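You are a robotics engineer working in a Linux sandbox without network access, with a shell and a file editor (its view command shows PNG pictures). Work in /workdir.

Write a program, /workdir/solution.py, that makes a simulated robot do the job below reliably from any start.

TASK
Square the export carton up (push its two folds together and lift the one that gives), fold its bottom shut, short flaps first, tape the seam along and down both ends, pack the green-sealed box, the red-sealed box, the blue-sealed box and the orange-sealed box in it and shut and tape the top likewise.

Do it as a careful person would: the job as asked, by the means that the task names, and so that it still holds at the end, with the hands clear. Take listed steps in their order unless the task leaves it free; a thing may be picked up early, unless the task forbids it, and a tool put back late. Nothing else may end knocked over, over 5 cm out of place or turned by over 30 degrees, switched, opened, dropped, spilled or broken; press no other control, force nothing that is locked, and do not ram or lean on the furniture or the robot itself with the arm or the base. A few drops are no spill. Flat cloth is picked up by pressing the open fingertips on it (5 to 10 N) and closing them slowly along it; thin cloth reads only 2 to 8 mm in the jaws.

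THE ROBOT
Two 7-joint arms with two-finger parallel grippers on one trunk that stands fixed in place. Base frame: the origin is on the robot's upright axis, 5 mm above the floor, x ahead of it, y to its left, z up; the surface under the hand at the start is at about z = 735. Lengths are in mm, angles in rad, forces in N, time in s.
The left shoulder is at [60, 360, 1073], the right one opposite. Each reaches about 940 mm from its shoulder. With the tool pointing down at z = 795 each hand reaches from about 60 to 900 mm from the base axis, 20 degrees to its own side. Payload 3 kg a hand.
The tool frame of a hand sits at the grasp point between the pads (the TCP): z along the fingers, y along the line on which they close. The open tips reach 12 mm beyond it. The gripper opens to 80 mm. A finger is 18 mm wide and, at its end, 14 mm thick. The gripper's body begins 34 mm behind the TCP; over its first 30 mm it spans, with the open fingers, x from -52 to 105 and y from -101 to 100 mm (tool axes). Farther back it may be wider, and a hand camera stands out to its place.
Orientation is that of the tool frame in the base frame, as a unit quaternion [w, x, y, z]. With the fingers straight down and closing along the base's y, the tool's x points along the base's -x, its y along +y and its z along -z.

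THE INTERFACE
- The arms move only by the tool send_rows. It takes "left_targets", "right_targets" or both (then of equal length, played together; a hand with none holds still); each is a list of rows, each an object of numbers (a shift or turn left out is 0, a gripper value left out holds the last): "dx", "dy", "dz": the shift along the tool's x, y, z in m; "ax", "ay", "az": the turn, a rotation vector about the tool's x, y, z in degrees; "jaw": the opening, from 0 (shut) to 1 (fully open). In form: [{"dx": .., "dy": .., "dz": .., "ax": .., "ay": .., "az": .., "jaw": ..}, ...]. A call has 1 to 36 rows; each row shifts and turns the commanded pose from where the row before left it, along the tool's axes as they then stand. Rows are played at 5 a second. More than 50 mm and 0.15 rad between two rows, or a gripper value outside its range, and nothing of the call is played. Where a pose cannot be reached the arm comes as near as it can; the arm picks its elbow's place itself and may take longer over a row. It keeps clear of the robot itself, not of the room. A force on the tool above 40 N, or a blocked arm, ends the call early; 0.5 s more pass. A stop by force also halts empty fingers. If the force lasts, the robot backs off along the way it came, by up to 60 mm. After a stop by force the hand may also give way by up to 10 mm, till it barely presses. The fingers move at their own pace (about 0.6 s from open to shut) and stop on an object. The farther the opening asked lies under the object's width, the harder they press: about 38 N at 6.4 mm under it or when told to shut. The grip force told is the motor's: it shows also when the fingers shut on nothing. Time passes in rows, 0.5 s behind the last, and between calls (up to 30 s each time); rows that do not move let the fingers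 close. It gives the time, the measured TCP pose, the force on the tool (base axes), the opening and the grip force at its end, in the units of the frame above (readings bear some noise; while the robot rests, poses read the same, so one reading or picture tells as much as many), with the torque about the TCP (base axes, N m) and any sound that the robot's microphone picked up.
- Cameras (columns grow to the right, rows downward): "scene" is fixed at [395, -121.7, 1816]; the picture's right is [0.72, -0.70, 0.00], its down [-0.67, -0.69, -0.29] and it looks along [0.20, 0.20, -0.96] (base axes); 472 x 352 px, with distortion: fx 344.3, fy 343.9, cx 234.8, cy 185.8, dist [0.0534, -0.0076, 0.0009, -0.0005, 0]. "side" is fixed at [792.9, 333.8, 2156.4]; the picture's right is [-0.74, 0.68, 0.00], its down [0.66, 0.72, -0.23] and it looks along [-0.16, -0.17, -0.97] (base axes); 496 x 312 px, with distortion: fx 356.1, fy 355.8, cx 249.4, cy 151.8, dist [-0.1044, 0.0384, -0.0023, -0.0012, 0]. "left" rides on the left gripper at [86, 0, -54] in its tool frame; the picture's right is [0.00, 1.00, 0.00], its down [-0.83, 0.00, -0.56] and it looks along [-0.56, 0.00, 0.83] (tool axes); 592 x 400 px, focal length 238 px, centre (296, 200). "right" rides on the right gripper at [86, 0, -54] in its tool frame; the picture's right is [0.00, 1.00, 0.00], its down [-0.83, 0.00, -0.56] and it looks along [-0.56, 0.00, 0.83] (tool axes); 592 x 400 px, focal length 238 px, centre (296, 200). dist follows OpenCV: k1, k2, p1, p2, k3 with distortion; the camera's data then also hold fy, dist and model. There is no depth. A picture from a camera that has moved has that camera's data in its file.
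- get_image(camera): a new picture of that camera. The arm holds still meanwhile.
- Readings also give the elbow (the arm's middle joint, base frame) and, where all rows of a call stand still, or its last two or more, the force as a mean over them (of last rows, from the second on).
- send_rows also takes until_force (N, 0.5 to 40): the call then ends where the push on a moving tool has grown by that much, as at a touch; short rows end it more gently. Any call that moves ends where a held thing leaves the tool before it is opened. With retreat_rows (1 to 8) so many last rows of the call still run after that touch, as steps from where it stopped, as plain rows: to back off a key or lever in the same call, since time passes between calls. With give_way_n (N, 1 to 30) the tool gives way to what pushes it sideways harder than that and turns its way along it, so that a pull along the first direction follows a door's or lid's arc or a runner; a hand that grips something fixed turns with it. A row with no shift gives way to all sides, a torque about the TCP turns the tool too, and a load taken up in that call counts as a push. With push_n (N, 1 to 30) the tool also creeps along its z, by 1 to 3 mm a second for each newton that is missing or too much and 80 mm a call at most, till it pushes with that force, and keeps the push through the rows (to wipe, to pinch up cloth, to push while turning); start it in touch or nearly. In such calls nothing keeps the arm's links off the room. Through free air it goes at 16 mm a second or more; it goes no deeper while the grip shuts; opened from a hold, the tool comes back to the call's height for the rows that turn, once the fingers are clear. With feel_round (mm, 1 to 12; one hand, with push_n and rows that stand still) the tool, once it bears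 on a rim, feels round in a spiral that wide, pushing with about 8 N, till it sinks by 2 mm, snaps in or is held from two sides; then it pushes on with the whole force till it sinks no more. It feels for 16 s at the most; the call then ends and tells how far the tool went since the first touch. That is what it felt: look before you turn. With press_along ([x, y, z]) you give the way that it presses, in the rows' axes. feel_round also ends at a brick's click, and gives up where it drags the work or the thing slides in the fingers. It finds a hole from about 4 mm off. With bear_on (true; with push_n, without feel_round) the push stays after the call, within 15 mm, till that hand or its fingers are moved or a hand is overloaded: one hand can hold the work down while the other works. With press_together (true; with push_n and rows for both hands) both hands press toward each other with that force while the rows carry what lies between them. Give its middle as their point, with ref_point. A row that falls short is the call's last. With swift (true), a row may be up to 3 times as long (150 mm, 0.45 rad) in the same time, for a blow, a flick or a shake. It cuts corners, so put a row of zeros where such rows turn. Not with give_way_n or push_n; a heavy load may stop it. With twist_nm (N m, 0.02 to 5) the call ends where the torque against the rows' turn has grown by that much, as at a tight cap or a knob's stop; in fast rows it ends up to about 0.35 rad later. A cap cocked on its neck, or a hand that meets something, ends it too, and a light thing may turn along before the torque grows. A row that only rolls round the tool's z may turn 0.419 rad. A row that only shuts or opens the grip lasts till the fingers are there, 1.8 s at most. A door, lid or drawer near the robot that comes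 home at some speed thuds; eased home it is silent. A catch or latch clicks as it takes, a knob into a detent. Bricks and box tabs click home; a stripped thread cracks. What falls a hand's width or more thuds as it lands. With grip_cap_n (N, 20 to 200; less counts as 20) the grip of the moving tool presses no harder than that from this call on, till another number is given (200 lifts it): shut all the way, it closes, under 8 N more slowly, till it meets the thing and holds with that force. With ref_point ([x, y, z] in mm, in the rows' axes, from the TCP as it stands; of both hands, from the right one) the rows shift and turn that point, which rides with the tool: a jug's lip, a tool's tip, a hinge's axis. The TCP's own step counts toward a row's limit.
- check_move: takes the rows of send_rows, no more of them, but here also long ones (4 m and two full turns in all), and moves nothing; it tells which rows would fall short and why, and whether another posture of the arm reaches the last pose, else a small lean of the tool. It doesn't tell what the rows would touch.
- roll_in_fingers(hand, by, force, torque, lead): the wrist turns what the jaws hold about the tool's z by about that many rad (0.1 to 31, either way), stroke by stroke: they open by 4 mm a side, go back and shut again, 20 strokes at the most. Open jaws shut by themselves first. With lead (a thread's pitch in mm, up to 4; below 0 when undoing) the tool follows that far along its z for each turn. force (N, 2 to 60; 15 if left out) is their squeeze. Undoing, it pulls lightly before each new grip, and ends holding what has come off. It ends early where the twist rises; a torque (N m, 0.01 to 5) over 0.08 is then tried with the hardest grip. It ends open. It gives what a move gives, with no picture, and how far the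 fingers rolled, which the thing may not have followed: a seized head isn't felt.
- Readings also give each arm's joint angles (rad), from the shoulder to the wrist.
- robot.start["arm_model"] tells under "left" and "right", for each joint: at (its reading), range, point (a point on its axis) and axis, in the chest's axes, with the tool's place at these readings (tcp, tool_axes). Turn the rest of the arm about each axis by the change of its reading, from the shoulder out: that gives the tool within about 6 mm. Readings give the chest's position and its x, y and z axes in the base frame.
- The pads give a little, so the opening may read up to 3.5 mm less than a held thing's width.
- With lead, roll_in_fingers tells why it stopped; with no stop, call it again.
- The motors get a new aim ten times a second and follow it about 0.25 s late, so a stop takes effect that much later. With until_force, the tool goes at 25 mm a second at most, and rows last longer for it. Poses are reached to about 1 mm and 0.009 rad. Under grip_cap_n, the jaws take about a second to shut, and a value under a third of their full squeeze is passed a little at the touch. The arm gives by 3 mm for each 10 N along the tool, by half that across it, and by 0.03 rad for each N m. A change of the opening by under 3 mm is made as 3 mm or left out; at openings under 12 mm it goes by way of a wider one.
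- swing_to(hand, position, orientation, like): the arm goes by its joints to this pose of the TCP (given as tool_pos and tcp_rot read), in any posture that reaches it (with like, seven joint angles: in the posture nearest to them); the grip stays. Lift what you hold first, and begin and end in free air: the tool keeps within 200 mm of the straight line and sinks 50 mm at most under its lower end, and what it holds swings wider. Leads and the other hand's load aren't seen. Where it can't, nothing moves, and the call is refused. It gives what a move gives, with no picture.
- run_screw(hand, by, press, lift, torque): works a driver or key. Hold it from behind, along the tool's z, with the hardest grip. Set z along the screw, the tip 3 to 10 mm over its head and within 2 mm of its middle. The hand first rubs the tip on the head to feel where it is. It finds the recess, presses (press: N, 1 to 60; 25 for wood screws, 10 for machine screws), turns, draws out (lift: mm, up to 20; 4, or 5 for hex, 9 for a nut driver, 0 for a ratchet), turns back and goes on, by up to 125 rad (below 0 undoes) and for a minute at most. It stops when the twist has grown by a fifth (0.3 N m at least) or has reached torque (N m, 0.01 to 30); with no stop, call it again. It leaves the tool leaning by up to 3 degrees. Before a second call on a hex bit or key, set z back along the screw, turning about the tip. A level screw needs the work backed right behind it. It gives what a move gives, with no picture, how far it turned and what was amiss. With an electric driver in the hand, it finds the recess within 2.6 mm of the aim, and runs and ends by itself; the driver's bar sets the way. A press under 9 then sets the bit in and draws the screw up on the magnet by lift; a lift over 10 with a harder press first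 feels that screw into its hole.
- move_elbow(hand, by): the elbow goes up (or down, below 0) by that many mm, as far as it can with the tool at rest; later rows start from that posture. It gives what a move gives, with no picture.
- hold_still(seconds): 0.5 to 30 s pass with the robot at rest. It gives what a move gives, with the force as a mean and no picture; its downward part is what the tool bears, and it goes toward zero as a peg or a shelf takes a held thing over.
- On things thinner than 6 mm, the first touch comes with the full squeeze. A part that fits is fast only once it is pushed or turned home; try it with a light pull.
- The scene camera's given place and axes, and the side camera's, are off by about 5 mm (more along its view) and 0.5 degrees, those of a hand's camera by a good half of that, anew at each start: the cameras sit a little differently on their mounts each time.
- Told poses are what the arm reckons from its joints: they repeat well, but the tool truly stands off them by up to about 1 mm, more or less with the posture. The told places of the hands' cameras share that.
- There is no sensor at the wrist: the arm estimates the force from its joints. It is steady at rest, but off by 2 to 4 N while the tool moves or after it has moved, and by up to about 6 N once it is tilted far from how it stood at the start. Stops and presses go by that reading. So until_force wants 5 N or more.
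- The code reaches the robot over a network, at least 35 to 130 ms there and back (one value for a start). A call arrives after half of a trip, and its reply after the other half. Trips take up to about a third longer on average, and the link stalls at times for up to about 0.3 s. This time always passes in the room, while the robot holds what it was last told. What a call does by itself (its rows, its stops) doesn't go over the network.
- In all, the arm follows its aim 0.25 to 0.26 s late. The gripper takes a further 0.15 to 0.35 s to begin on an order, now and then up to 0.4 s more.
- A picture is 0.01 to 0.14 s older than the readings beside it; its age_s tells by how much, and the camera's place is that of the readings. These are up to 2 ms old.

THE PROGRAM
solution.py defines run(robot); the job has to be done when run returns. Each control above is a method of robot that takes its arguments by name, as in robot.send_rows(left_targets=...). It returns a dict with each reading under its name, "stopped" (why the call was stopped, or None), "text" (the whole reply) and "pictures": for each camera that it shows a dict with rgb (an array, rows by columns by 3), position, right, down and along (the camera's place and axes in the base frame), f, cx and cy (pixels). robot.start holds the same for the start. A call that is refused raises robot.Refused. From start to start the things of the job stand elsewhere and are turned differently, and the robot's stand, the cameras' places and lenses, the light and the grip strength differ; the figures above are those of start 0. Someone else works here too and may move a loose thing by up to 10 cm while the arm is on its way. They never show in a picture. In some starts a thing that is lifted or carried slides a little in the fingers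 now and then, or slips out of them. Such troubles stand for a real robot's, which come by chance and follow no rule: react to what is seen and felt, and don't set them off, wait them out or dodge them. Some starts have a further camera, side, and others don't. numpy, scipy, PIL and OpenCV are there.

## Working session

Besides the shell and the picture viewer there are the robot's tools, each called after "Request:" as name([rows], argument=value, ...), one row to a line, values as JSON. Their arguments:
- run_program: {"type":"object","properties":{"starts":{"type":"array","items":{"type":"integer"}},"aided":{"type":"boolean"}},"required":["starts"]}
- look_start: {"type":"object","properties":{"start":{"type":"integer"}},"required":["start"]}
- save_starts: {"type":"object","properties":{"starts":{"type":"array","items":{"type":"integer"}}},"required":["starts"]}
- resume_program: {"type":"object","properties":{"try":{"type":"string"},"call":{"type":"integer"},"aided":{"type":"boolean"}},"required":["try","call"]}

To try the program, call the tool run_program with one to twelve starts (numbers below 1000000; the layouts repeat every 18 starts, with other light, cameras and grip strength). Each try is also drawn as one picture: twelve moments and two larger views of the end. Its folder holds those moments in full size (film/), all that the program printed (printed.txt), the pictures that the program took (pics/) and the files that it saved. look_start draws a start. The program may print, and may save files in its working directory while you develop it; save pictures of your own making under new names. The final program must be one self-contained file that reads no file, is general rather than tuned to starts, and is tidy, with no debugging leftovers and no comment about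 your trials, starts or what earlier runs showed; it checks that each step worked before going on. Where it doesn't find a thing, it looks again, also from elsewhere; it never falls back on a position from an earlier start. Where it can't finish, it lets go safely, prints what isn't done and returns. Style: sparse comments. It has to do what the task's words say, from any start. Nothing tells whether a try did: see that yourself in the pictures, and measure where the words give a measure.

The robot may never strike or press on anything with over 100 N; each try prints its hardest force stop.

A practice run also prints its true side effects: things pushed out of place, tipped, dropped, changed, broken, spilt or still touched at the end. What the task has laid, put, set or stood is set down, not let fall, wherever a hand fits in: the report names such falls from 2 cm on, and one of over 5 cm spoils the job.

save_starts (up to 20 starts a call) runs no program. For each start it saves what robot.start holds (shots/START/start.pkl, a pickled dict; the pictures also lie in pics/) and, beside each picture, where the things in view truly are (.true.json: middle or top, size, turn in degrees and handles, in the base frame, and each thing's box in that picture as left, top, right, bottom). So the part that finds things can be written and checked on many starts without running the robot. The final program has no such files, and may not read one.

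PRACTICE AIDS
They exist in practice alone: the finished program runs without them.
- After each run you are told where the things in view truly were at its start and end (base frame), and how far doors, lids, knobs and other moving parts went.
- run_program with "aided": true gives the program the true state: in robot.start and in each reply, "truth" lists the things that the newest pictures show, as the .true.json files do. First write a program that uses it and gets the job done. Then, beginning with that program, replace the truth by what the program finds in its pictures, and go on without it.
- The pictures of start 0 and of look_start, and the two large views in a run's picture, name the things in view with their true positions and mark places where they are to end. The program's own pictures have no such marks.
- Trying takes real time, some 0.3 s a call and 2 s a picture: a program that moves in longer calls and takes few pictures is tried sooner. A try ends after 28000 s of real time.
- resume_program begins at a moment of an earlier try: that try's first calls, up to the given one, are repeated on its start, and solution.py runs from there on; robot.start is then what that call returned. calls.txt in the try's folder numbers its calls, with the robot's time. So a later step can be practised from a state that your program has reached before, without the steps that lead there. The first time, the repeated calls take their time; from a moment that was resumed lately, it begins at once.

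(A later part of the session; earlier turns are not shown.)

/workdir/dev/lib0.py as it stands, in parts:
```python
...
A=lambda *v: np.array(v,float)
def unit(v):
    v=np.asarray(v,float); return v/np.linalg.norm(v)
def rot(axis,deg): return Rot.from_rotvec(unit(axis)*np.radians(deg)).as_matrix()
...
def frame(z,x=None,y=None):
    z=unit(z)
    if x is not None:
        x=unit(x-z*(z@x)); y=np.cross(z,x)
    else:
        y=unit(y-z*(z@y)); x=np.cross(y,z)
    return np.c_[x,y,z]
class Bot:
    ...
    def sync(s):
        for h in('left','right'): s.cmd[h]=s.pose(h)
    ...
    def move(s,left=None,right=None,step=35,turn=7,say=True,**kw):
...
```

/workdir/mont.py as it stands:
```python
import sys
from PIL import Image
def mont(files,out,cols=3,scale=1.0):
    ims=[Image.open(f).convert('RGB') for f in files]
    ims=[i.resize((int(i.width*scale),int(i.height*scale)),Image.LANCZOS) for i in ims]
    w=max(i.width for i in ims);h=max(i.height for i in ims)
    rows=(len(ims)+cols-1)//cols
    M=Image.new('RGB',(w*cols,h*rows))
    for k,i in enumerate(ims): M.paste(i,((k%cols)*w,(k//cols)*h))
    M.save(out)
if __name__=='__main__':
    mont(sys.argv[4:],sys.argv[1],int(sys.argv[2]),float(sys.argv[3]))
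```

```bash
cd /workdir; ls -R runs/002_start0; cut -c1-700 runs/002_start0/printed.txt | head -60; cat runs/002_start0/calls.txt | cut -c1-300; python3 mont.py v/a.png 3 1.1 runs/002_start0/pics/*left.png
```

```text
runs/002_start0:
calls.txt
film
film.png
pics
printed.txt
solution.py

runs/002_start0/film:
00_0s.png
01_5s.png
02_5s.png
03_12s.png
04_19s.png
05_19s.png
06_25s.png
07_25s.png
08_33s.png
09_38s.png
10_38s.png
11_38s.png

runs/002_start0/pics:
000_left.json
000_left.png
000_right.json
000_right.png
000_scene.json
000_scene.png
000_side.json
000_side.png
002_left.json
002_left.png
006_left.json
006_left.png
008_left.json
008_left.png
011_left.json
011_left.png
013_left.json
013_left.png
015_left.json
015_left.png
018_left.json
018_left.png
020_left.json
020_left.png
024_left.json
024_left.png
027_left.json
027_left.png
029_left.json
029_left.png
dict_keys(['stopped', 'text', 'time_s', 'left_tool_pos', 'left_tcp_rot', 'left_force', 'left_torque', 'left_gripper_width', 'left_grip_force', 'left_joint angles', 'left_elbow', 'right_tool_pos', 'right_tcp_rot', 'right_force', 'right_torque', 'right_gripper_width', 'right_grip_force', 'right_joint angles', 'right_elbow', 'chest position', 'chest axes', 'truth', 'pictures', 'arm_model'])
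t 2.3 l p[ 865.8  299.6 1003. ] e[-0.1 -0.4 -0.1] r[ 0.2  0.4 -0.2] F[ 0.7 -1.4  1.2] w80.0 
time_s: 2.3
left_tool_pos: [865.8, 299.6, 1003.0]
left_tcp_rot: [0.162, 0.002, 0.987, 0.001]
left_force: [0.7, -1.4, 1.2]
left_torque: [0.17, 0.29, 0.09]
left_gripper_width: 80.0
left_grip_force: 0.0
left_joint angles: [0.068, 0.738, 0.016, 1.248, -0.051, 0.829, 0.103]
left_elbow: [332.9, 339.9, 1251.0]
right_tool_pos: [606.3, -298.4, 1037.0]
right_tcp_rot: [0.001, 0.0, 1.0, 0.0]
right_force: [0.8, -0.1, -0.4]
right_torque: [0.01, 0.03, -0.04]
right_gripper_width: 80.0
right_grip_force: 0.1
right_joint angles: [0.08, 0.04, 0.033, 2.112, -0.002, 0.99, 0.113]
right_elbow: [153.8, -349.9, 1385.8]
left joints allow a turn about the tool's z of: [4.014, -2.269]
chest position: [-0.0, -0.1, 1073.0]
chest axes: [[1.0, 0.0, -0.0001], [0.0, 1.0, 0.0001], [0.0001, -0.0001, 1.0]]
dict_keys(['stopped', 'text', 'time_s', 'left_tool_pos', 'left_tcp_rot', 'left_force', 'left_torque', 'left_gripper_width', 'left_grip_force', 'left_joint angles', 'left_elbow', 'right_tool_pos', 'right_tcp_rot', 'right_force', 'right_torque', 'right_gripper_width', 'right_grip_force', 'right_joint angles', 'right_elbow', "left joints allow a turn about the tool's z of", 'chest position', 'chest axes', 'truth', 'pictures'])
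dict_keys([])
taken
dict_keys(['stopped', 'text', 'taken', 'truth', 'pictures'])
[{'name': 'green-sealed box', 'centre': [736.0, -183.0, 802.0], 'size': [165.0, 25.0, 126.0], 'yaw': 87.0, 'tilt': 0, 'foot_top_z': [739.0, 865.0]}, {'name': 'export carton inside', 'top': [621.0, 240.0, 813.0], 'size': [198.0, 138.0], 'yaw': -119.0}, {'name': 'red-sealed box', 'centre': [678.0, -178.0, 802.0], 'size': [165.0, 25.0, 126.0], 'yaw': 87.0, 'tilt': 0, 'foot_top_z': [739.0, 865.0]}, {'name': 'blue-sealed box', 'centre': [620.0, -177.0, 802.0], 'size': [165.0, 25.0, 126.0], 'yaw': 87.0, 'tilt': 0, 'foot_top_z': [739.0, 865.0]}, {'name': 'orange-sealed box', 'centre': [562.0, -172.0, 802.0], 'size': [165.0, 25.0, 126.0], 'yaw': 87.0, 'tilt': 0, 'foot_top_z': [739.0, 865.0]}, {'name
t 5.0 l p[ 650.1  399.3 1000.3] e[ 0.1 -0.7  0.3] r[-0.   0.2 -0.1] F[-0.6  0.8  0.2] w80.0 
t 7.1 l p[734.2 474.3 907.8] e[-6.8 -5.7  5.7] r[-0.1 -2.1  0. ] F[ 0.4 -0.6  0.8] w80.0 
t 8.1 l p[734.8 473.5 908.1] e[-96.2  23.5  76. ] r[-0.1 -2.3  0. ] F[ 0.4 -0.8  0.8] w80.0 
t 11.8 l p[693.  434.1 936.4] e[-97.   23.8  73.7] r[ 0.1 -2.4  0. ] F[ 1.3 -0.3 -0.4] w80.0 
t 13.4 l p[668.6 424.1 928. ] e[-96.8  23.4  73.1] r[-0.2 -2.5 -0.2] F[0.9 0.2 2.1] w80.0 
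t 16.2 l p[645.9 473.9 941.9] e[-97.4  23.9  72.2] r[-0.2 -2.5  0.1] F[-0.3 -0.4  0.8] w80.0 
t 19.4 l p[692.3 513.8 935.9] e[-97.7  24.1  73.2] r[ 0.2 -2.2  0. ] F[ 0.4 -1.2  0.6] w80.0 
t 21.3 l p[502.6 533.5 928.4] e[-97.4  23.8  65.7] r[ 0.1 -2.5  0.2] F[-1.  -1.8  0.4] w80.0 
t 25.4 l p[ 548.5  425.  1017.9] e[-101.5   25.    67.9] r[ 0.  -2.4 -0. ] F[0.6 0.3 0.3] w80.0 
t 28.5 l p[502.5 455.  929.4] e[-97.5  24.7  66.7] r[ 0.2 -2.4  0. ] F[ 0.5 -0.4  1.5] w80.0 
t 32.5 l p[473.5 385.8 871.6] e[-96.   24.6  65.3] r[ 0.1 -2.4 -0.1] F[-1.6 -0.8  0.5] w80.0 
t 35.9 l p[325.2  95.5 864.4] e[-94.3  24.3  58.1] r[ 0.3 -2.4  0.3] F[ 0.6 -0.2  0.8] w80.0 
left hand would fall short: row 1, 2 (row 1: the arm would meet the robot's body; short by 67.0 mm and 0.698 rad; another posture of the arm reaches the last pose)
time_s: 37.6
left_tool_pos: [325.0, 95.7, 864.6]
left_tcp_rot: [0.196, 0.243, 0.949, -0.039]
left_force: [0.1, -0.7, 1.2]
left_mean force: [0.18, -0.57, 1.18]
left_torque: [0.14, 0.13, -0.01]
left_gripper_width: 80.0
left_grip_force: 0.1
left_joint angles: [1.873, 0.204, -0.922, 2.515, 2.878, -0.157, -2.4]
left_elbow: [89.0, 232.9, 1371.9]
right_tool_pos: [606.2, -298.3, 1036.9]
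right_tcp_rot: [0.0, 0.0, 1.0, 0.0]
right_force: [2.4, -1.5, -0.7]
right_mean force: [2.59, -1.63, -0.61]
right_torque: [0.17, 0.11, 0.01]
right_gripper_width: 80.0
right_grip_force: 0.0
right_joint angles: [0.08, 0.04, 0.033, 2.112, -0.002, 0.99, 0.113]
right_elbow: [153.9, -350.2, 1385.1]
chest position: [-0.1, -0.1, 1073.0]
1 2.3 s send_rows
2 2.3 s get_image
3 5.0 s send_rows
4 7.1 s send_rows
5 7.2 s get_image
6 8.1 s send_rows
7 8.1 s get_image
8 11.8 s send_rows
9 11.8 s get_image
10 13.4 s send_rows
11 13.4 s get_image
12 16.2 s send_rows
13 16.2 s get_image
14 19.4 s send_rows
15 19.4 s get_image
16 21.3 s send_rows
17 21.4 s get_image
18 25.4 s send_rows
19 28.5 s send_rows
20 28.6 s get_image
21 32.5 s send_rows
22 32.6 s get_image
23 35.9 s send_rows
24 36.0 s get_image
25 36.0 s check_move
26 37.6 s hold_still
```

View /workdir/v/a.png

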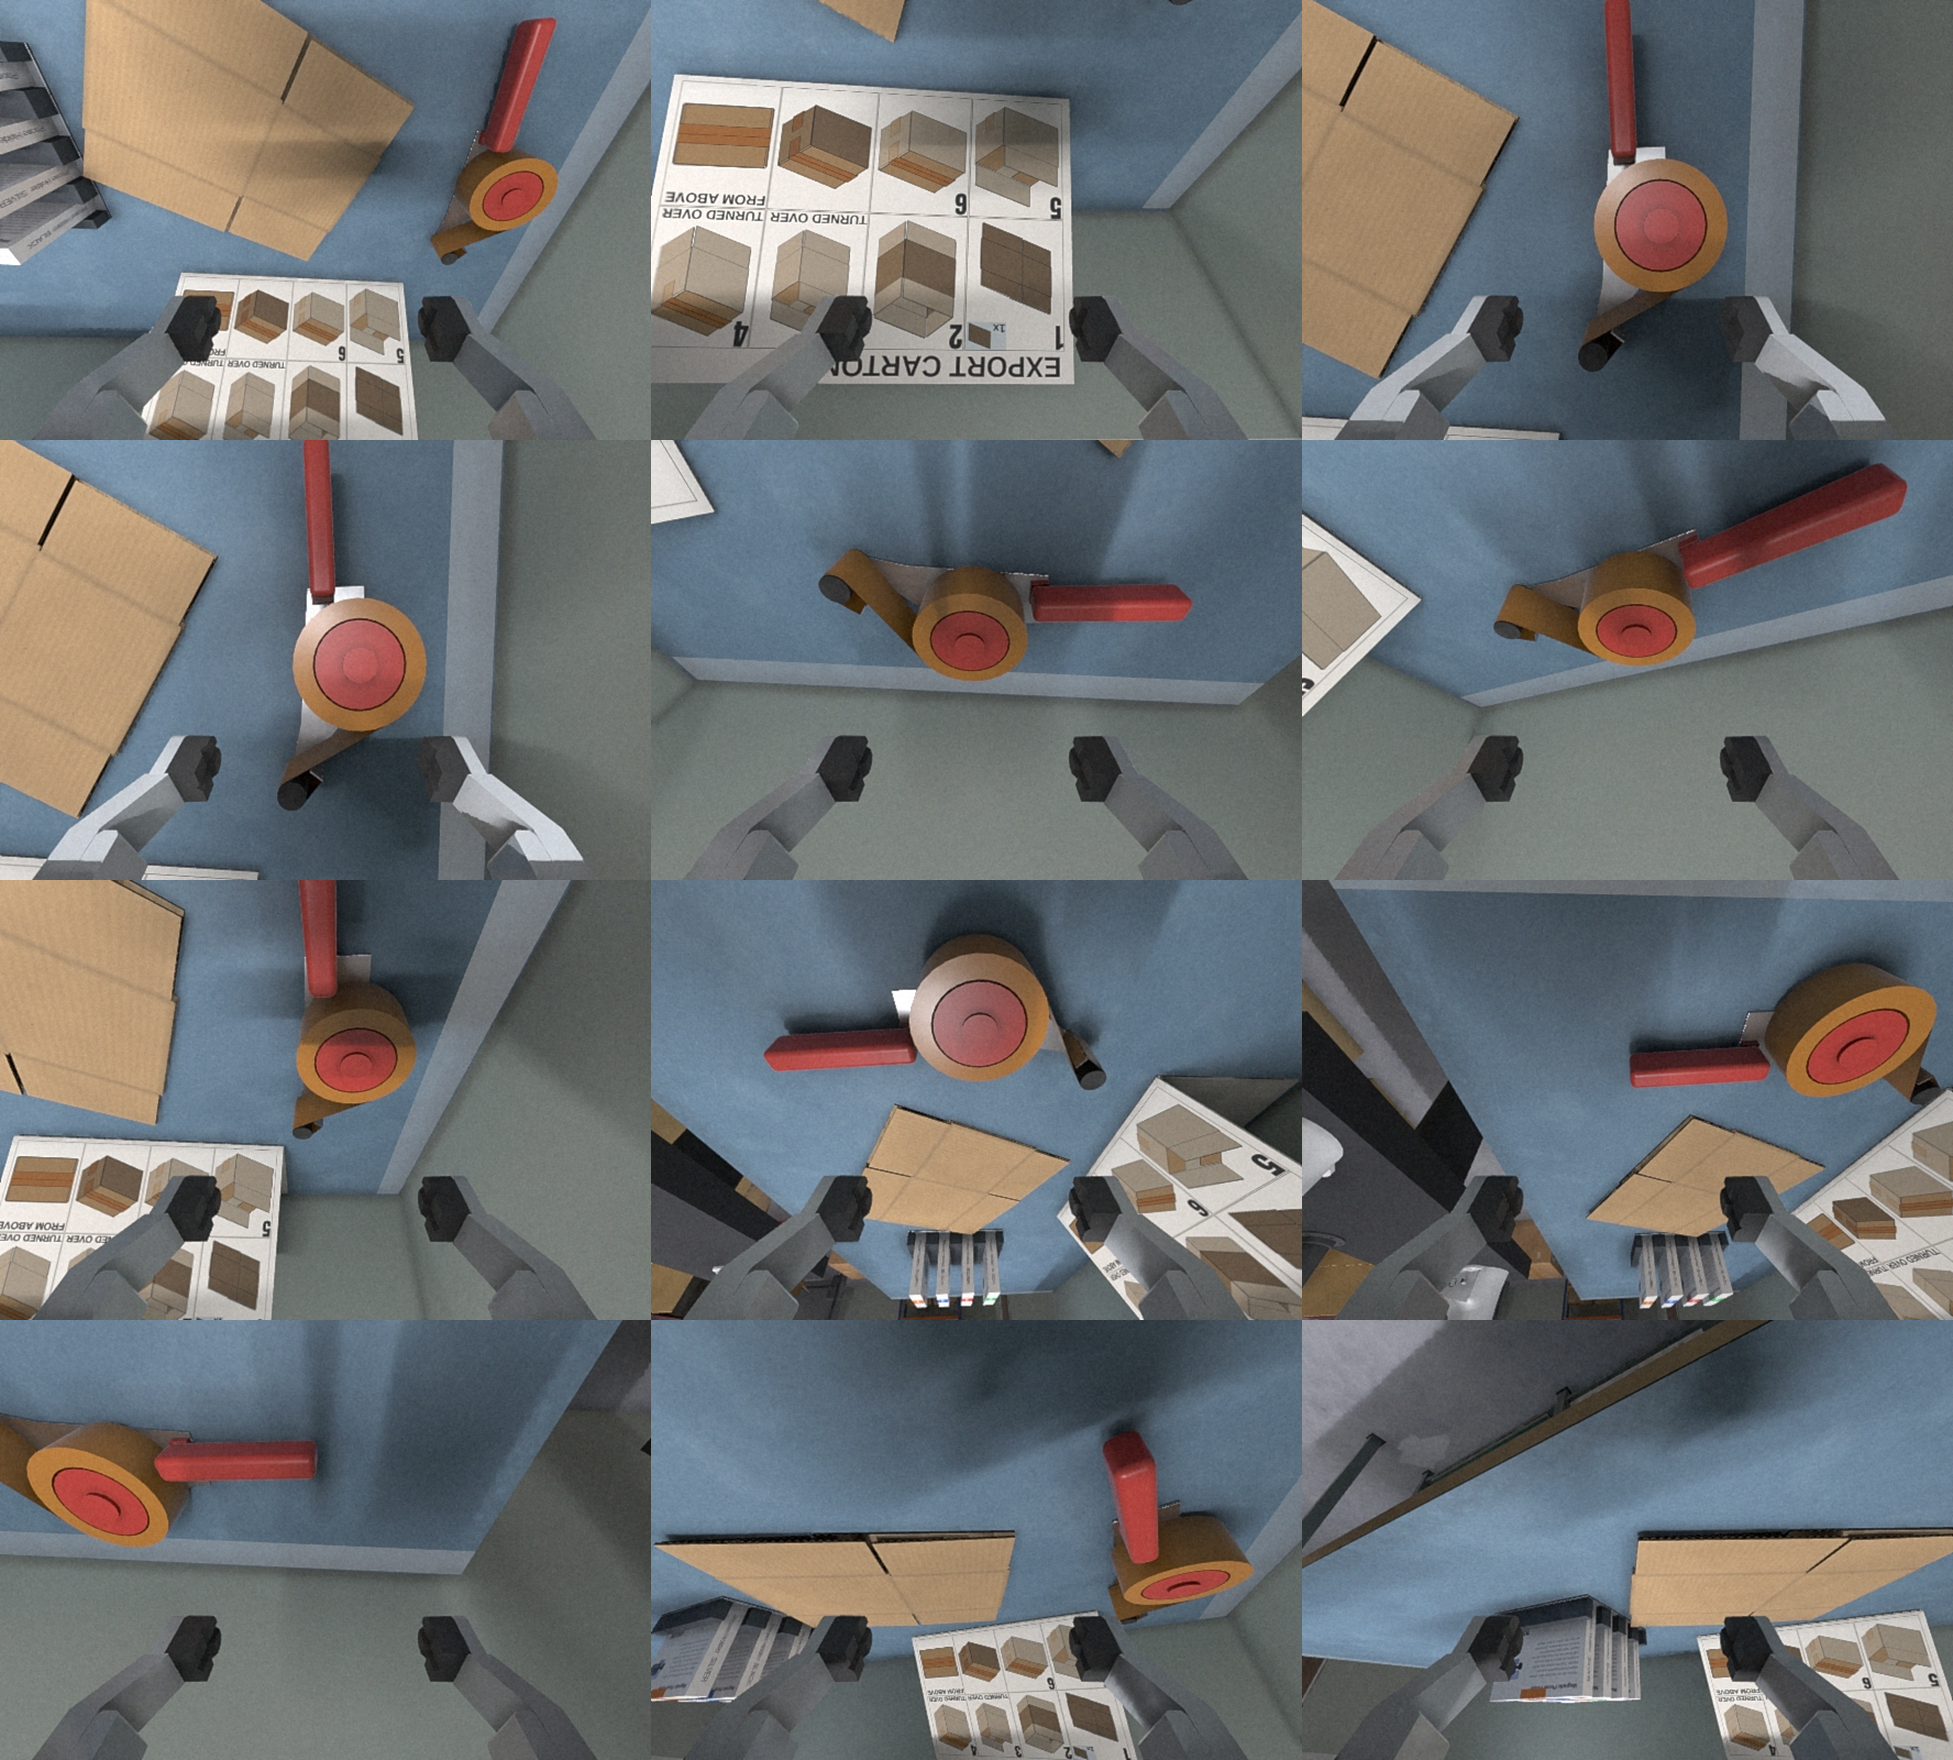

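View /workdir/runs/002_start0/film.png

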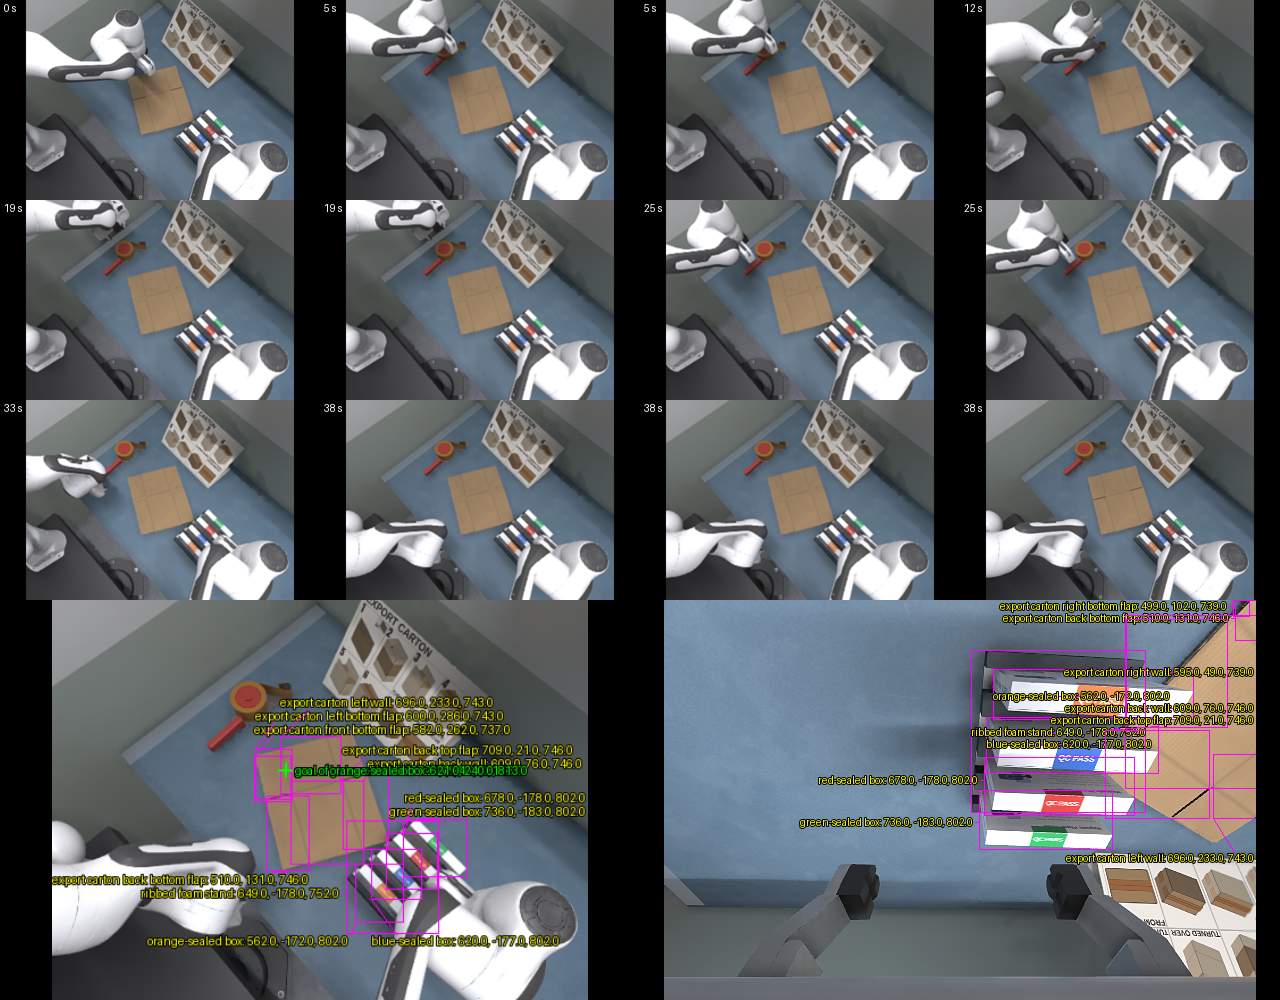

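```bash
cd /workdir; python3 -c "
from PIL import Image
P='runs/002_start0/pics/'
Image.open(P+'002_left.png').crop((0,60,400,360)).rotate(180).resize((1600,1200),Image.LANCZOS).save('v/a.png')
M=Image.new('RGB',(1800,1200))
for k,(f,c) in enumerate([('006',(280,300)),('008',(275,300)),('011',(190,130)),('013',(200,160)),('018',(385,165)),('015',(290,220))]):
    M.paste(Image.open(P+f+'_left.png').crop((c[0]-50,c[1]-50,c[0]+50,c[1]+50)).point(lambda v:255*(v/255)**.6).resize((600,600),Image.LANCZOS),(k%3*600,k//3*600))
M.save('v/b.png')"
```

```text
(no output)
```

View /workdir/v/a.png

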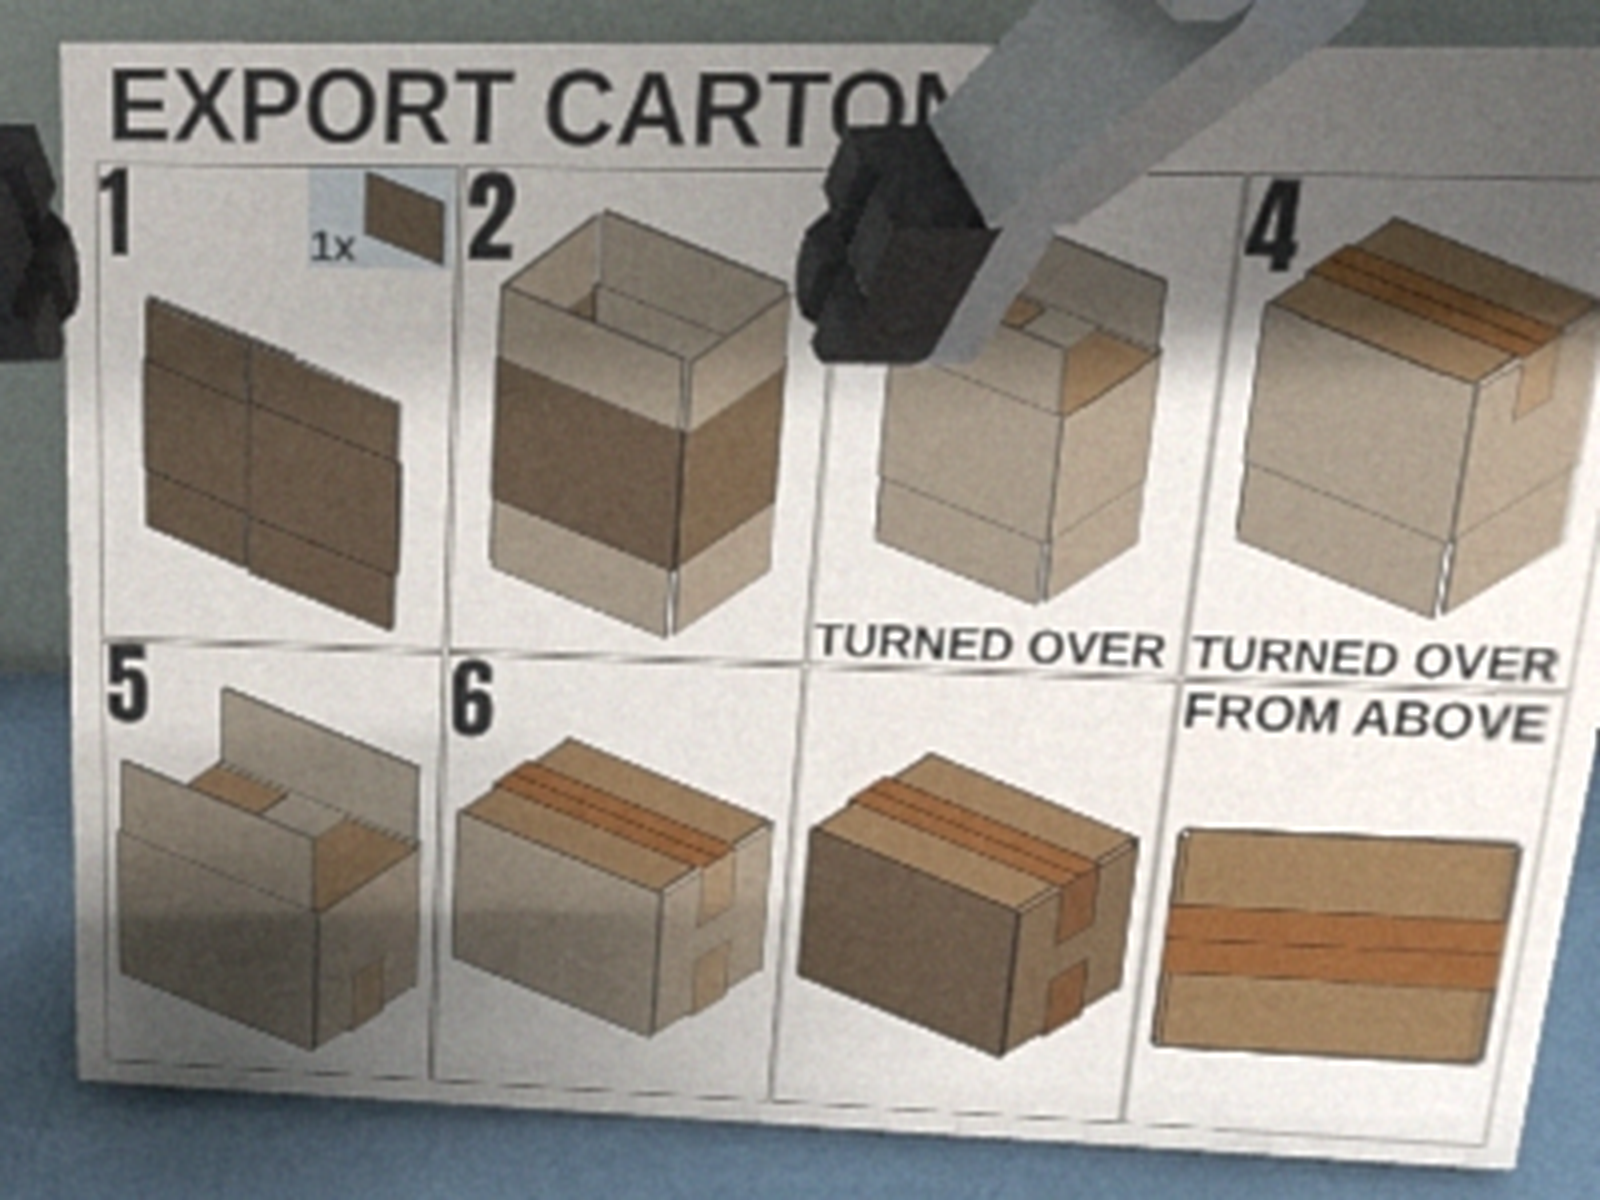

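View /workdir/v/b.png

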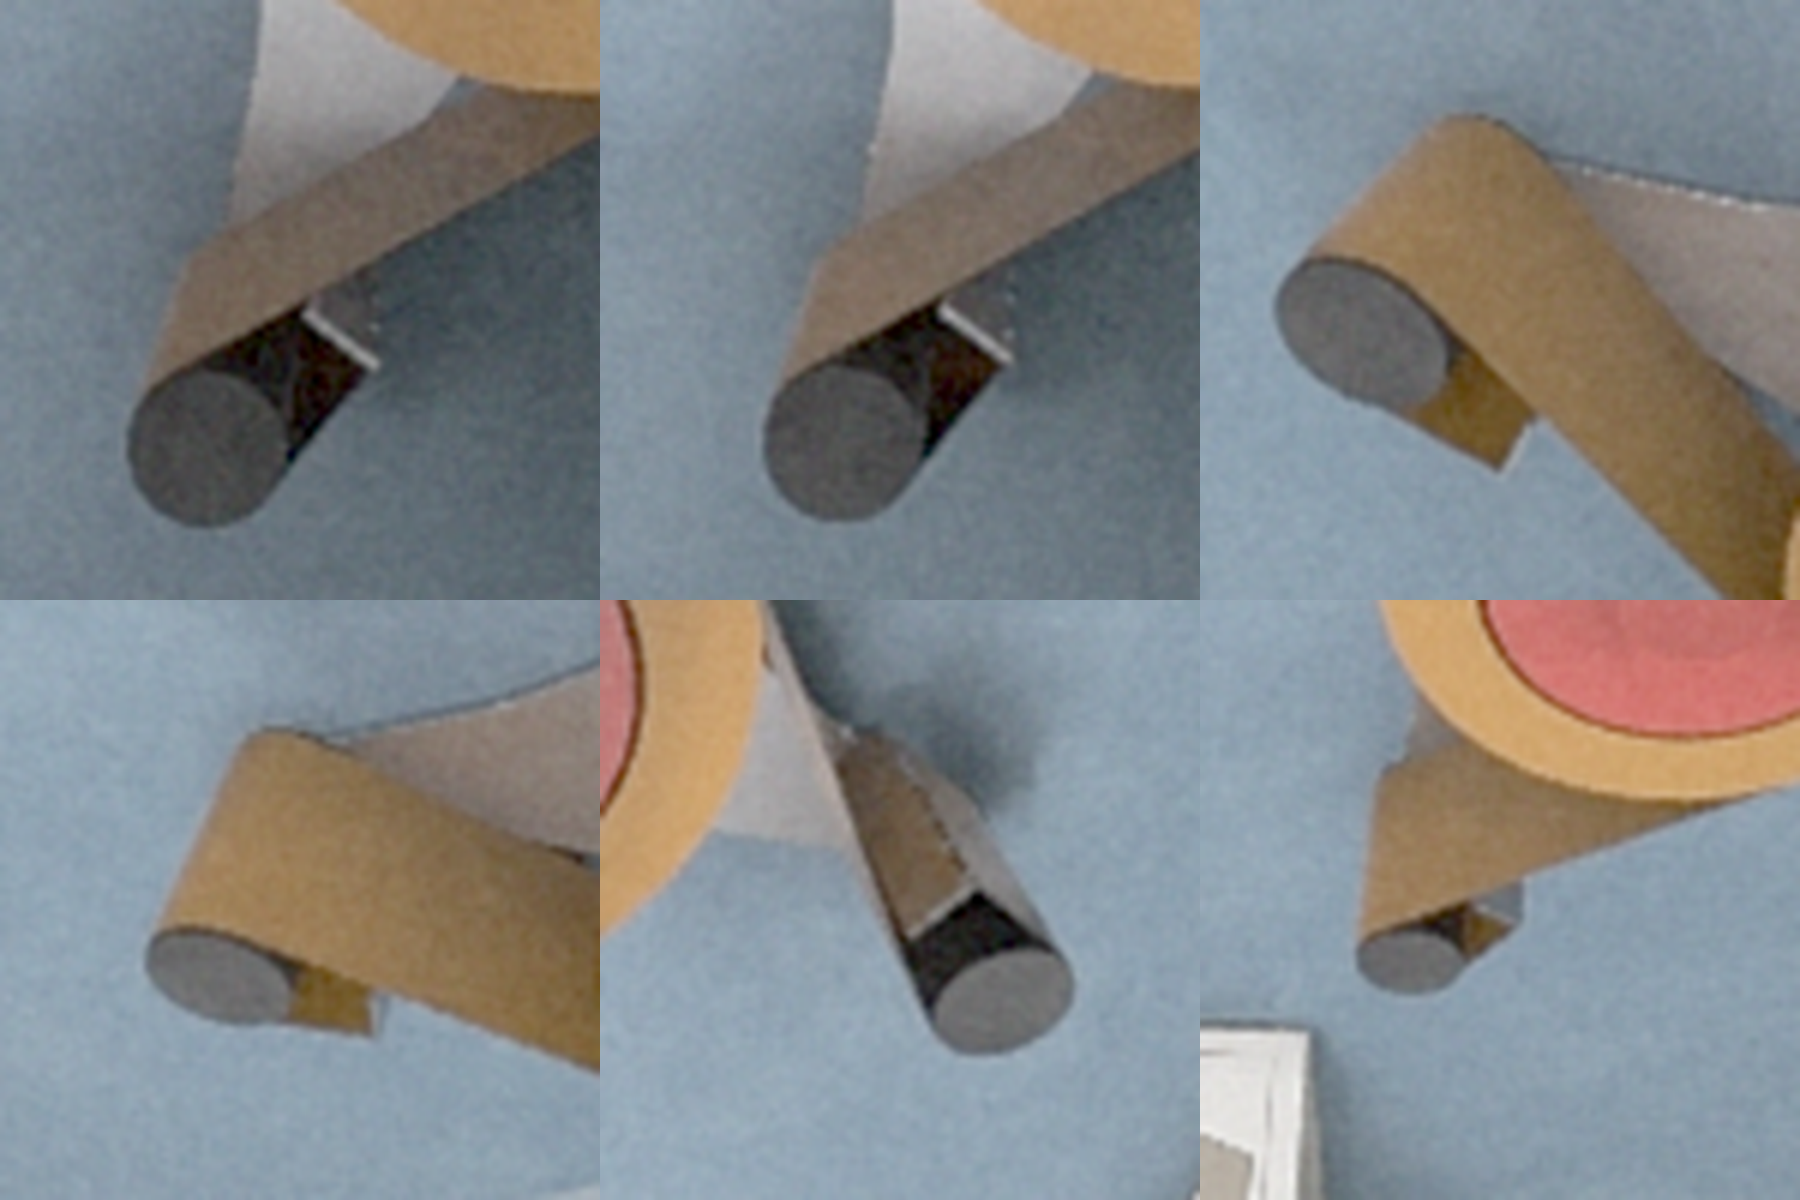

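```bash
cd /workdir; cat >> dev/lib0.py <<'E'
CAM=A(86,0,-54); CAL=unit(A(-.56,0,.83))
def view(target,direction,dist,xhint):
    d=unit(direction); 
    y=unit(np.cross(d,xhint)); R=frame(d,y=y)@rot(Y,np.degrees(np.arcsin(.56)))
    return (np.asarray(target)-d*dist-R@CAM,R)
def T(r): return {t['name'].replace('export carton ',''):t for t in r.get('truth',[])}
def show(r,tag=''):
    t=T(r)
    print('   ',tag,' '.join(f"{''.join(w[0] for w in n.split())}={v['now']:.0f}" for n,v in sorted(t.items()) if 'now' in v),'| in',t.get('inside',{}).get('top'),t.get('inside',{}).get('yaw'),'| gun',*[t.get('red tape gun',{}).get(k) for k in('centre','yaw','tilt')],[l for l in r['text'].split('\n') if 'sound' in l or 'heard' in l] or '')
E
cat dev/lib0.py > solution.py; cat >> solution.py <<'E'
def run(robot):
    b=Bot(robot); t=T(robot.start)
    yaw=t['inside']['yaw']; u=rot(Z,yaw)@X; w=np.cross(Z,u)
    hinge=A(*t['right wall']['pivot']) if 'right wall' in t else A(*t['back wall']['pivot'])-149.5*u-6*Z
    z0=hinge[2]-3; hinge[2]=z0
    print(hinge,u,w)
    a=hinge-209.5*u; B=hinge+149.5*u
    RL=frame(-Z,x=-u); RR=frame(-Z,x=u)
    b.move(left=(a-30*u+150*Z,RL,80),right=(B+30*u+220*Z,RR,80))
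    b.move(left=(a-30*u+25*Z,RL,80),right=(B+30*u+25*Z,RR,80))
    b.move(left=(a-30*u+5*Z,RL,80),until_force=6,step=2); print(b.last['text'])
    b.move(left=(None,None))
    b.move(left=(b.cmd['left'][0]-2*Z,None))
    b.move(left=(None,None))
    b.move(left=(None,None))
    b.move(left=(b.cmd['left'][0]+10*Z,None))
    b.sync()
    b.move(left=(a-30*u+13.5*Z,RL,80),right=(B+30*u+13.5*Z,RR,80))
    b.move(left=(a-11*u+13.5*Z,RL,80),right=(B+14*u+13.5*Z,RR,80),step=5)
    for c in('left','right','scene'): robot.get_image(camera=c)
    b.move(right=(B+3*u+13.5*Z,RR,80),step=1,until_force=6); show(b.last)
    p0=b.cmd['right'][0]
    for th in (4,8,14,20,30):
        d=149.5*((np.cos(np.radians(th))-1)*u+(np.sin(np.radians(th))-.035)*Z)
        b.move(right=(p0+d-1*u,RR),step=3); show(b.last)
    for c in('left','right','scene'): robot.get_image(camera=c)
E
```

```text
(no output)
```

Request:
run_program(starts=[5], aided=true)

```text
start 5: the program ran to its end; ended at 28 s after 22 calls; force stops 3, the hardest at 63 N; side effects: none; picture: runs/003_start5/film.png
truly, at the start (base frame, mm): green-sealed box middle [642.0, -141.0, 806.0], turned 147.0 degrees; export carton inside top [571.0, 281.0, 817.0], turned -101.0 degrees; red-sealed box middle [608.0, -188.0, 806.0], turned 147.0 degrees; blue-sealed box middle [578.0, -238.0, 806.0], turned 147.0 degrees; orange-sealed box middle [545.0, -285.0, 806.0], turned 147.0 degrees; export carton left wall middle [645.0, 298.0, 747.0], turned to 2.0 degrees (shut 90.0, open 0.0); export carton left bottom flap middle [537.0, 318.0, 747.0], turned to 0.0 degrees (shut 90.0, open 0.0); ribbed foam stand middle [594.0, -214.0, 756.0], turned 147.0 degrees; export carton front bottom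 flap middle [528.0, 289.0, 741.0], turned to 0.0 degrees (shut 90.0, open 0.0); export carton back wall middle [612.0, 121.0, 750.0], turned to 178.0 degrees (shut 90.0, open 0.0); export carton left top flap middle [753.0, 278.0, 747.0], turned to 0.0 degrees (shut 90.0, open 0.0); export carton back bottom flap middle [500.0, 142.0, 750.0], turned to 0.0 degrees (shut 90.0, open 0.0); export carton front top flap middle [752.0, 248.0, 741.0], turned to 0.0 degrees (shut 90.0, open 0.0); export carton right wall middle [607.0, 92.0, 743.0], turned to 2.0 degrees (shut 90.0, open 0.0); export carton right bottom flap middle [499.0, 112.0, 743.0], turned to -0.0 degrees (shut 90.0, open 0.0); export carton back top flap middle [724.0, 101.0, 750.0], turned to 0.0 degrees (shut 90.0, open 0.0)
truly, at the end (base frame, mm): export carton middle [640.0, 269.0, 741.0], turned -101.0 degrees; green-sealed box middle [646.0, -144.0, 806.0], turned 147.0 degrees; export carton inside top [571.0, 281.0, 817.0], turned -101.0 degrees; red-sealed box middle [608.0, -188.0, 806.0], turned 147.0 degrees; blue-sealed box middle [578.0, -238.0, 806.0], turned 147.0 degrees; orange-sealed box middle [545.0, -285.0, 806.0], turned 147.0 degrees; export carton left wall middle [645.0, 298.0, 747.0], turned to 2.0 degrees (shut 90.0, open 0.0); export carton left top flap middle [753.0, 278.0, 747.0], turned to 0.0 degrees (shut 90.0, open 0.0); export carton left bottom flap middle [537.0, 318.0, 747.0], turned to 0.0 degrees (shut 90.0, open 0.0); red tape gun middle [657.0, 533.0, 768.0], turned 20.0 degrees; export carton right wall middle [607.0, 92.0, 743.0], turned to 2.0 degrees (shut 90.0, open 0.0); export carton back wall middle [612.0, 121.0, 750.0], turned to 178.0 degrees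 (shut 90.0, open 0.0); export carton front top flap middle [752.0, 248.0, 741.0], turned to 0.0 degrees (shut 90.0, open 0.0); export carton front bottom flap middle [528.0, 289.0, 741.0], turned to 0.0 degrees (shut 90.0, open 0.0); export carton right top flap middle [715.0, 72.0, 743.0], turned to -0.0 degrees (shut 90.0, open 0.0); export carton right bottom flap middle [499.0, 112.0, 743.0], turned to -0.0 degrees (shut 90.0, open 0.0)
truly, parts that move: export carton left wall turns from 90 (shut) to 0 (open) degrees: 2 at the start, 2 to 2 on the way, 2 at the end; export carton left bottom flap turns from 90 (shut) to 0 (open) degrees: 0 at the start, 0 to 0 on the way, 0 at the end; export carton front bottom flap turns from 90 (shut) to 0 (open) degrees: 0 at the start, 0 to 0 on the way, 0 at the end; export carton back wall turns from 90 (shut) to 0 (open) degrees: 178 at the start, 178 to 178 on the way, 178 at the end; export carton left top flap turns from 90 (shut) to 0 (open) degrees: 0 at the start, 0 to 0 on the way, 0 at the end; export carton back bottom flap turns from 90 (shut) to 0 (open) degrees: 0 at the start, 0 to 0 on the way, 0 at the end; export carton front top flap turns from 90 (shut) to 0 (open) degrees: 0 at the start, 0 to 0 on the way, 0 at the end; export carton right wall turns from 90 (shut) to 0 (open) degrees: 2 at the start, 2 to 2 on the way, 2 at the end
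12.6 l p[667.8 400.7 751.5] e[0.7 0.  2.2] r[ 0.1 -0.1 -0. ] F[-1.6  0.4  4.6] w79.9 
t 13.4 l p[667.8 400.7 751.5] e[0.7 0.  2.2] r[ 0.1 -0.1 -0. ] F[0.1 0.2 4.4] w79.9 
t 14.2 l p[667.8 400.7 751.5] e[0.7 0.  2.2] r[ 0.1 -0.1 -0. ] F[-1.1  0.3  4.2] w79.9 
t 15.0 l p[666.8 400.8 758.6] e[-0.3  0.1 -0.7] r[ 0.   0.2 -0. ] F[ 0.7  0.2 -0.7] w79.9 
t 15.9 l p[667.3 400.9 757.6] e[0.6 0.8 5.1] r[-0.1  0.1  0.1] F[ 0.7  0.  -0.6] w79.9 | r p[587.8 -10.  815.2] e[ 1.1  1.2 62.7] r[-2.4  0.2 -0.6] F[-0.3 -0.2  3.2] w79.9 stopped in row 2 (right hand): the force on the tool passed its limit at 40 N (the readings are from after the stop); the commanded pose is now the measured one
t 17.9 l p[665.9 392.  755.4] e[ 2.8 10.6  2.9] r[-0.1  0.1  0.1] F[ 1.   0.9 -0.1] w79.9 | r p[592.8  -6.9 808.5] e[  3.  -11.4  56. ] r[-6.3 -0.3 -1.2] F[-0.4  0.8  3.7] w79.9 stopped in row 7 (right hand): the force on the tool passed its limit at 45 N (the readings are from after the stop); the commanded pose is now the measured one
t 19.6 r p[593.   -6.1 809.8] e[  0.7 -12.3  34.3] r[-3.3 -0.4 -0.7] F[-1.   0.8  3.7] w79.9 stopped in row 4 (right hand): the force on the tool changed by as much as was asked; the commanded pose now lies on the row's line, as far along as the tool got
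     bw=178 fbf=0 ftf=0 lbf=0 ltf=0 lw=2 rbf=-0 rtf=-0 rw=2 | in [571.0, 281.0, 817.0] -101.0 | gun [657.0, 533.0, 768.0] 20.0 0 
t 20.6 r p[592.6  -5.1 817.2] e[-0.7 -0.3  2.2] r[-0.4 -0.  -0.1] F[-3.2  3.3  8.2] w79.9 
     bw=178 fbf=0 ftf=0 lbf=0 ltf=0 lw=2 rbf=-0 rtf=-0 rw=2 | in [571.0, 281.0, 817.0] -101.0 | gun [657.0, 533.0, 768.0] 20.0 0 
t 22.0 r p[593.   -4.9 824.3] e[-0.5 -1.2 -1.1] r[0.8 0.1 0.3] F[-1.  -0.2  0.2] w79.9 
     bw=178 fbf=0 ftf=0 lbf=0 ltf=0 lw=2 rbf=-0 rtf=-0 rw=2 | in [571.0, 281.0, 817.0] -101.0 | gun [657.0, 533.0, 768.0] 20.0 0 
t 23.8 r p[593.8  -2.3 839.5] e[-0.2 -1.5 -1.2] r[0.8 0.1 0.3] F[-1.2  0.2 -0.7] w79.9 
     bw=178 fbf=0 ftf=0 lbf=0 ltf=0 lw=2 rbf=-0 rtf=-0 rw=2 | in [571.0, 281.0, 817.0] -101.0 | gun [657.0, 533.0, 768.0] 20.0 0 
t 25.6 r p[594.4   2.1 855.1] e[-0.5 -1.6 -0.6] r[0.8 0.1 0.3] F[-0.5  1.5  0.2] w79.9 
     bw=178 fbf=0 ftf=0 lbf=0 ltf=0 lw=2 rbf=-0 rtf=-0 rw=2 | in [571.0, 281.0, 817.0] -101.0 | gun [657.0, 533.0, 768.0] 20.0 0 
t 28.0 r p[596.8  13.  878.5] e[-0.2 -1.5 -0.8] r[0.8 0.1 0.3] F[-0.4 -0.2 -0.2] w79.9 
     bw=178 fbf=0 ftf=0 lbf=0 ltf=0 lw=2 rbf=-0 rtf=-0 rw=2 | in [571.0, 281.0, 817.0] -101.0 | gun [657.0, 533.0, 768.0] 20.0 0
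```

```bash
cd /workdir; cut -c1-400 runs/003_start5/printed.txt | grep -v '^left\|^right\|^chest' | head -12;  python3 mont.py v/a.png 3 1.0 $(ls runs/003_start5/pics/*.png | tail -6|head -3)
```

```text
[621. 165. 739.] [-0.2 -1.   0. ] [ 1.  -0.2  0. ]
t 3.6 l p[667.2 400.  890.5] e[ 0.5 -0.1  1.5] r[-0.1  0.1 -0.1] F[1.3 0.2 1.4] w79.9 | r p[586.7 -10.9 959.5] e[-0.   0.3  0.5] r[-0.2  0.1 -0. ] F[-0.9 -0.4  0.3] w79.9 
t 5.3 l p[667.6 400.3 797.5] e[ 0.9  0.2 33.5] r[-0.1  0.2  0.1] F[ 1.3  0.9 -0.9] w79.9 | r p[587.2 -10.6 817.9] e[ 0.5  0.6 53.9] r[-0.9  0.4 -0.4] F[-1.6  0.6  2.8] w79.9 stopped in row 6 (right hand): the force on the tool passed its limit at 63 N (the readings are from after the stop); the commanded pose is now the measured one
t 11.0 l p[667.1 400.7 751.3] e[0.4 0.6 7.3] r[-0.1  0.1  0.1] F[-0.6  0.4  1.3] w79.9 stopped in row 25 (left hand): the force on the tool changed by as much as was asked; the commanded pose now lies on the row's line, as far along as the tool got
time_s: 11.0
stops so far: 1, the hardest at 63 N
stopped in row 25 (left hand): the force on the tool changed by as much as was asked; the commanded pose now lies on the row's line, as far along as the tool got
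t 11.8 l p[667.2 400.7 751.3] e[0.1 0.  0. ] r[0. 0. 0.] F[-0.3  0.4  1.1] w79.9 
t 12.6 l p[667.8 400.7 751.5] e[0.7 0.  2.2] r[ 0.1 -0.1 -0. ] F[-1.6  0.4  4.6] w79.9 
t 13.4 l p[667.8 400.7 751.5] e[0.7 0.  2.2] r[ 0.1 -0.1 -0. ] F[0.1 0.2 4.4] w79.9 
t 14.2 l p[667.8 400.7 751.5] e[0.7 0.  2.2] r[ 0.1 -0.1 -0. ] F[-1.1  0.3  4.2] w79.9 
t 15.0 l p[666.8 400.8 758.6] e[-0.3  0.1 -0.7] r[ 0.   0.2 -0. ] F[ 0.7  0.2 -0.7] w79.9 
```

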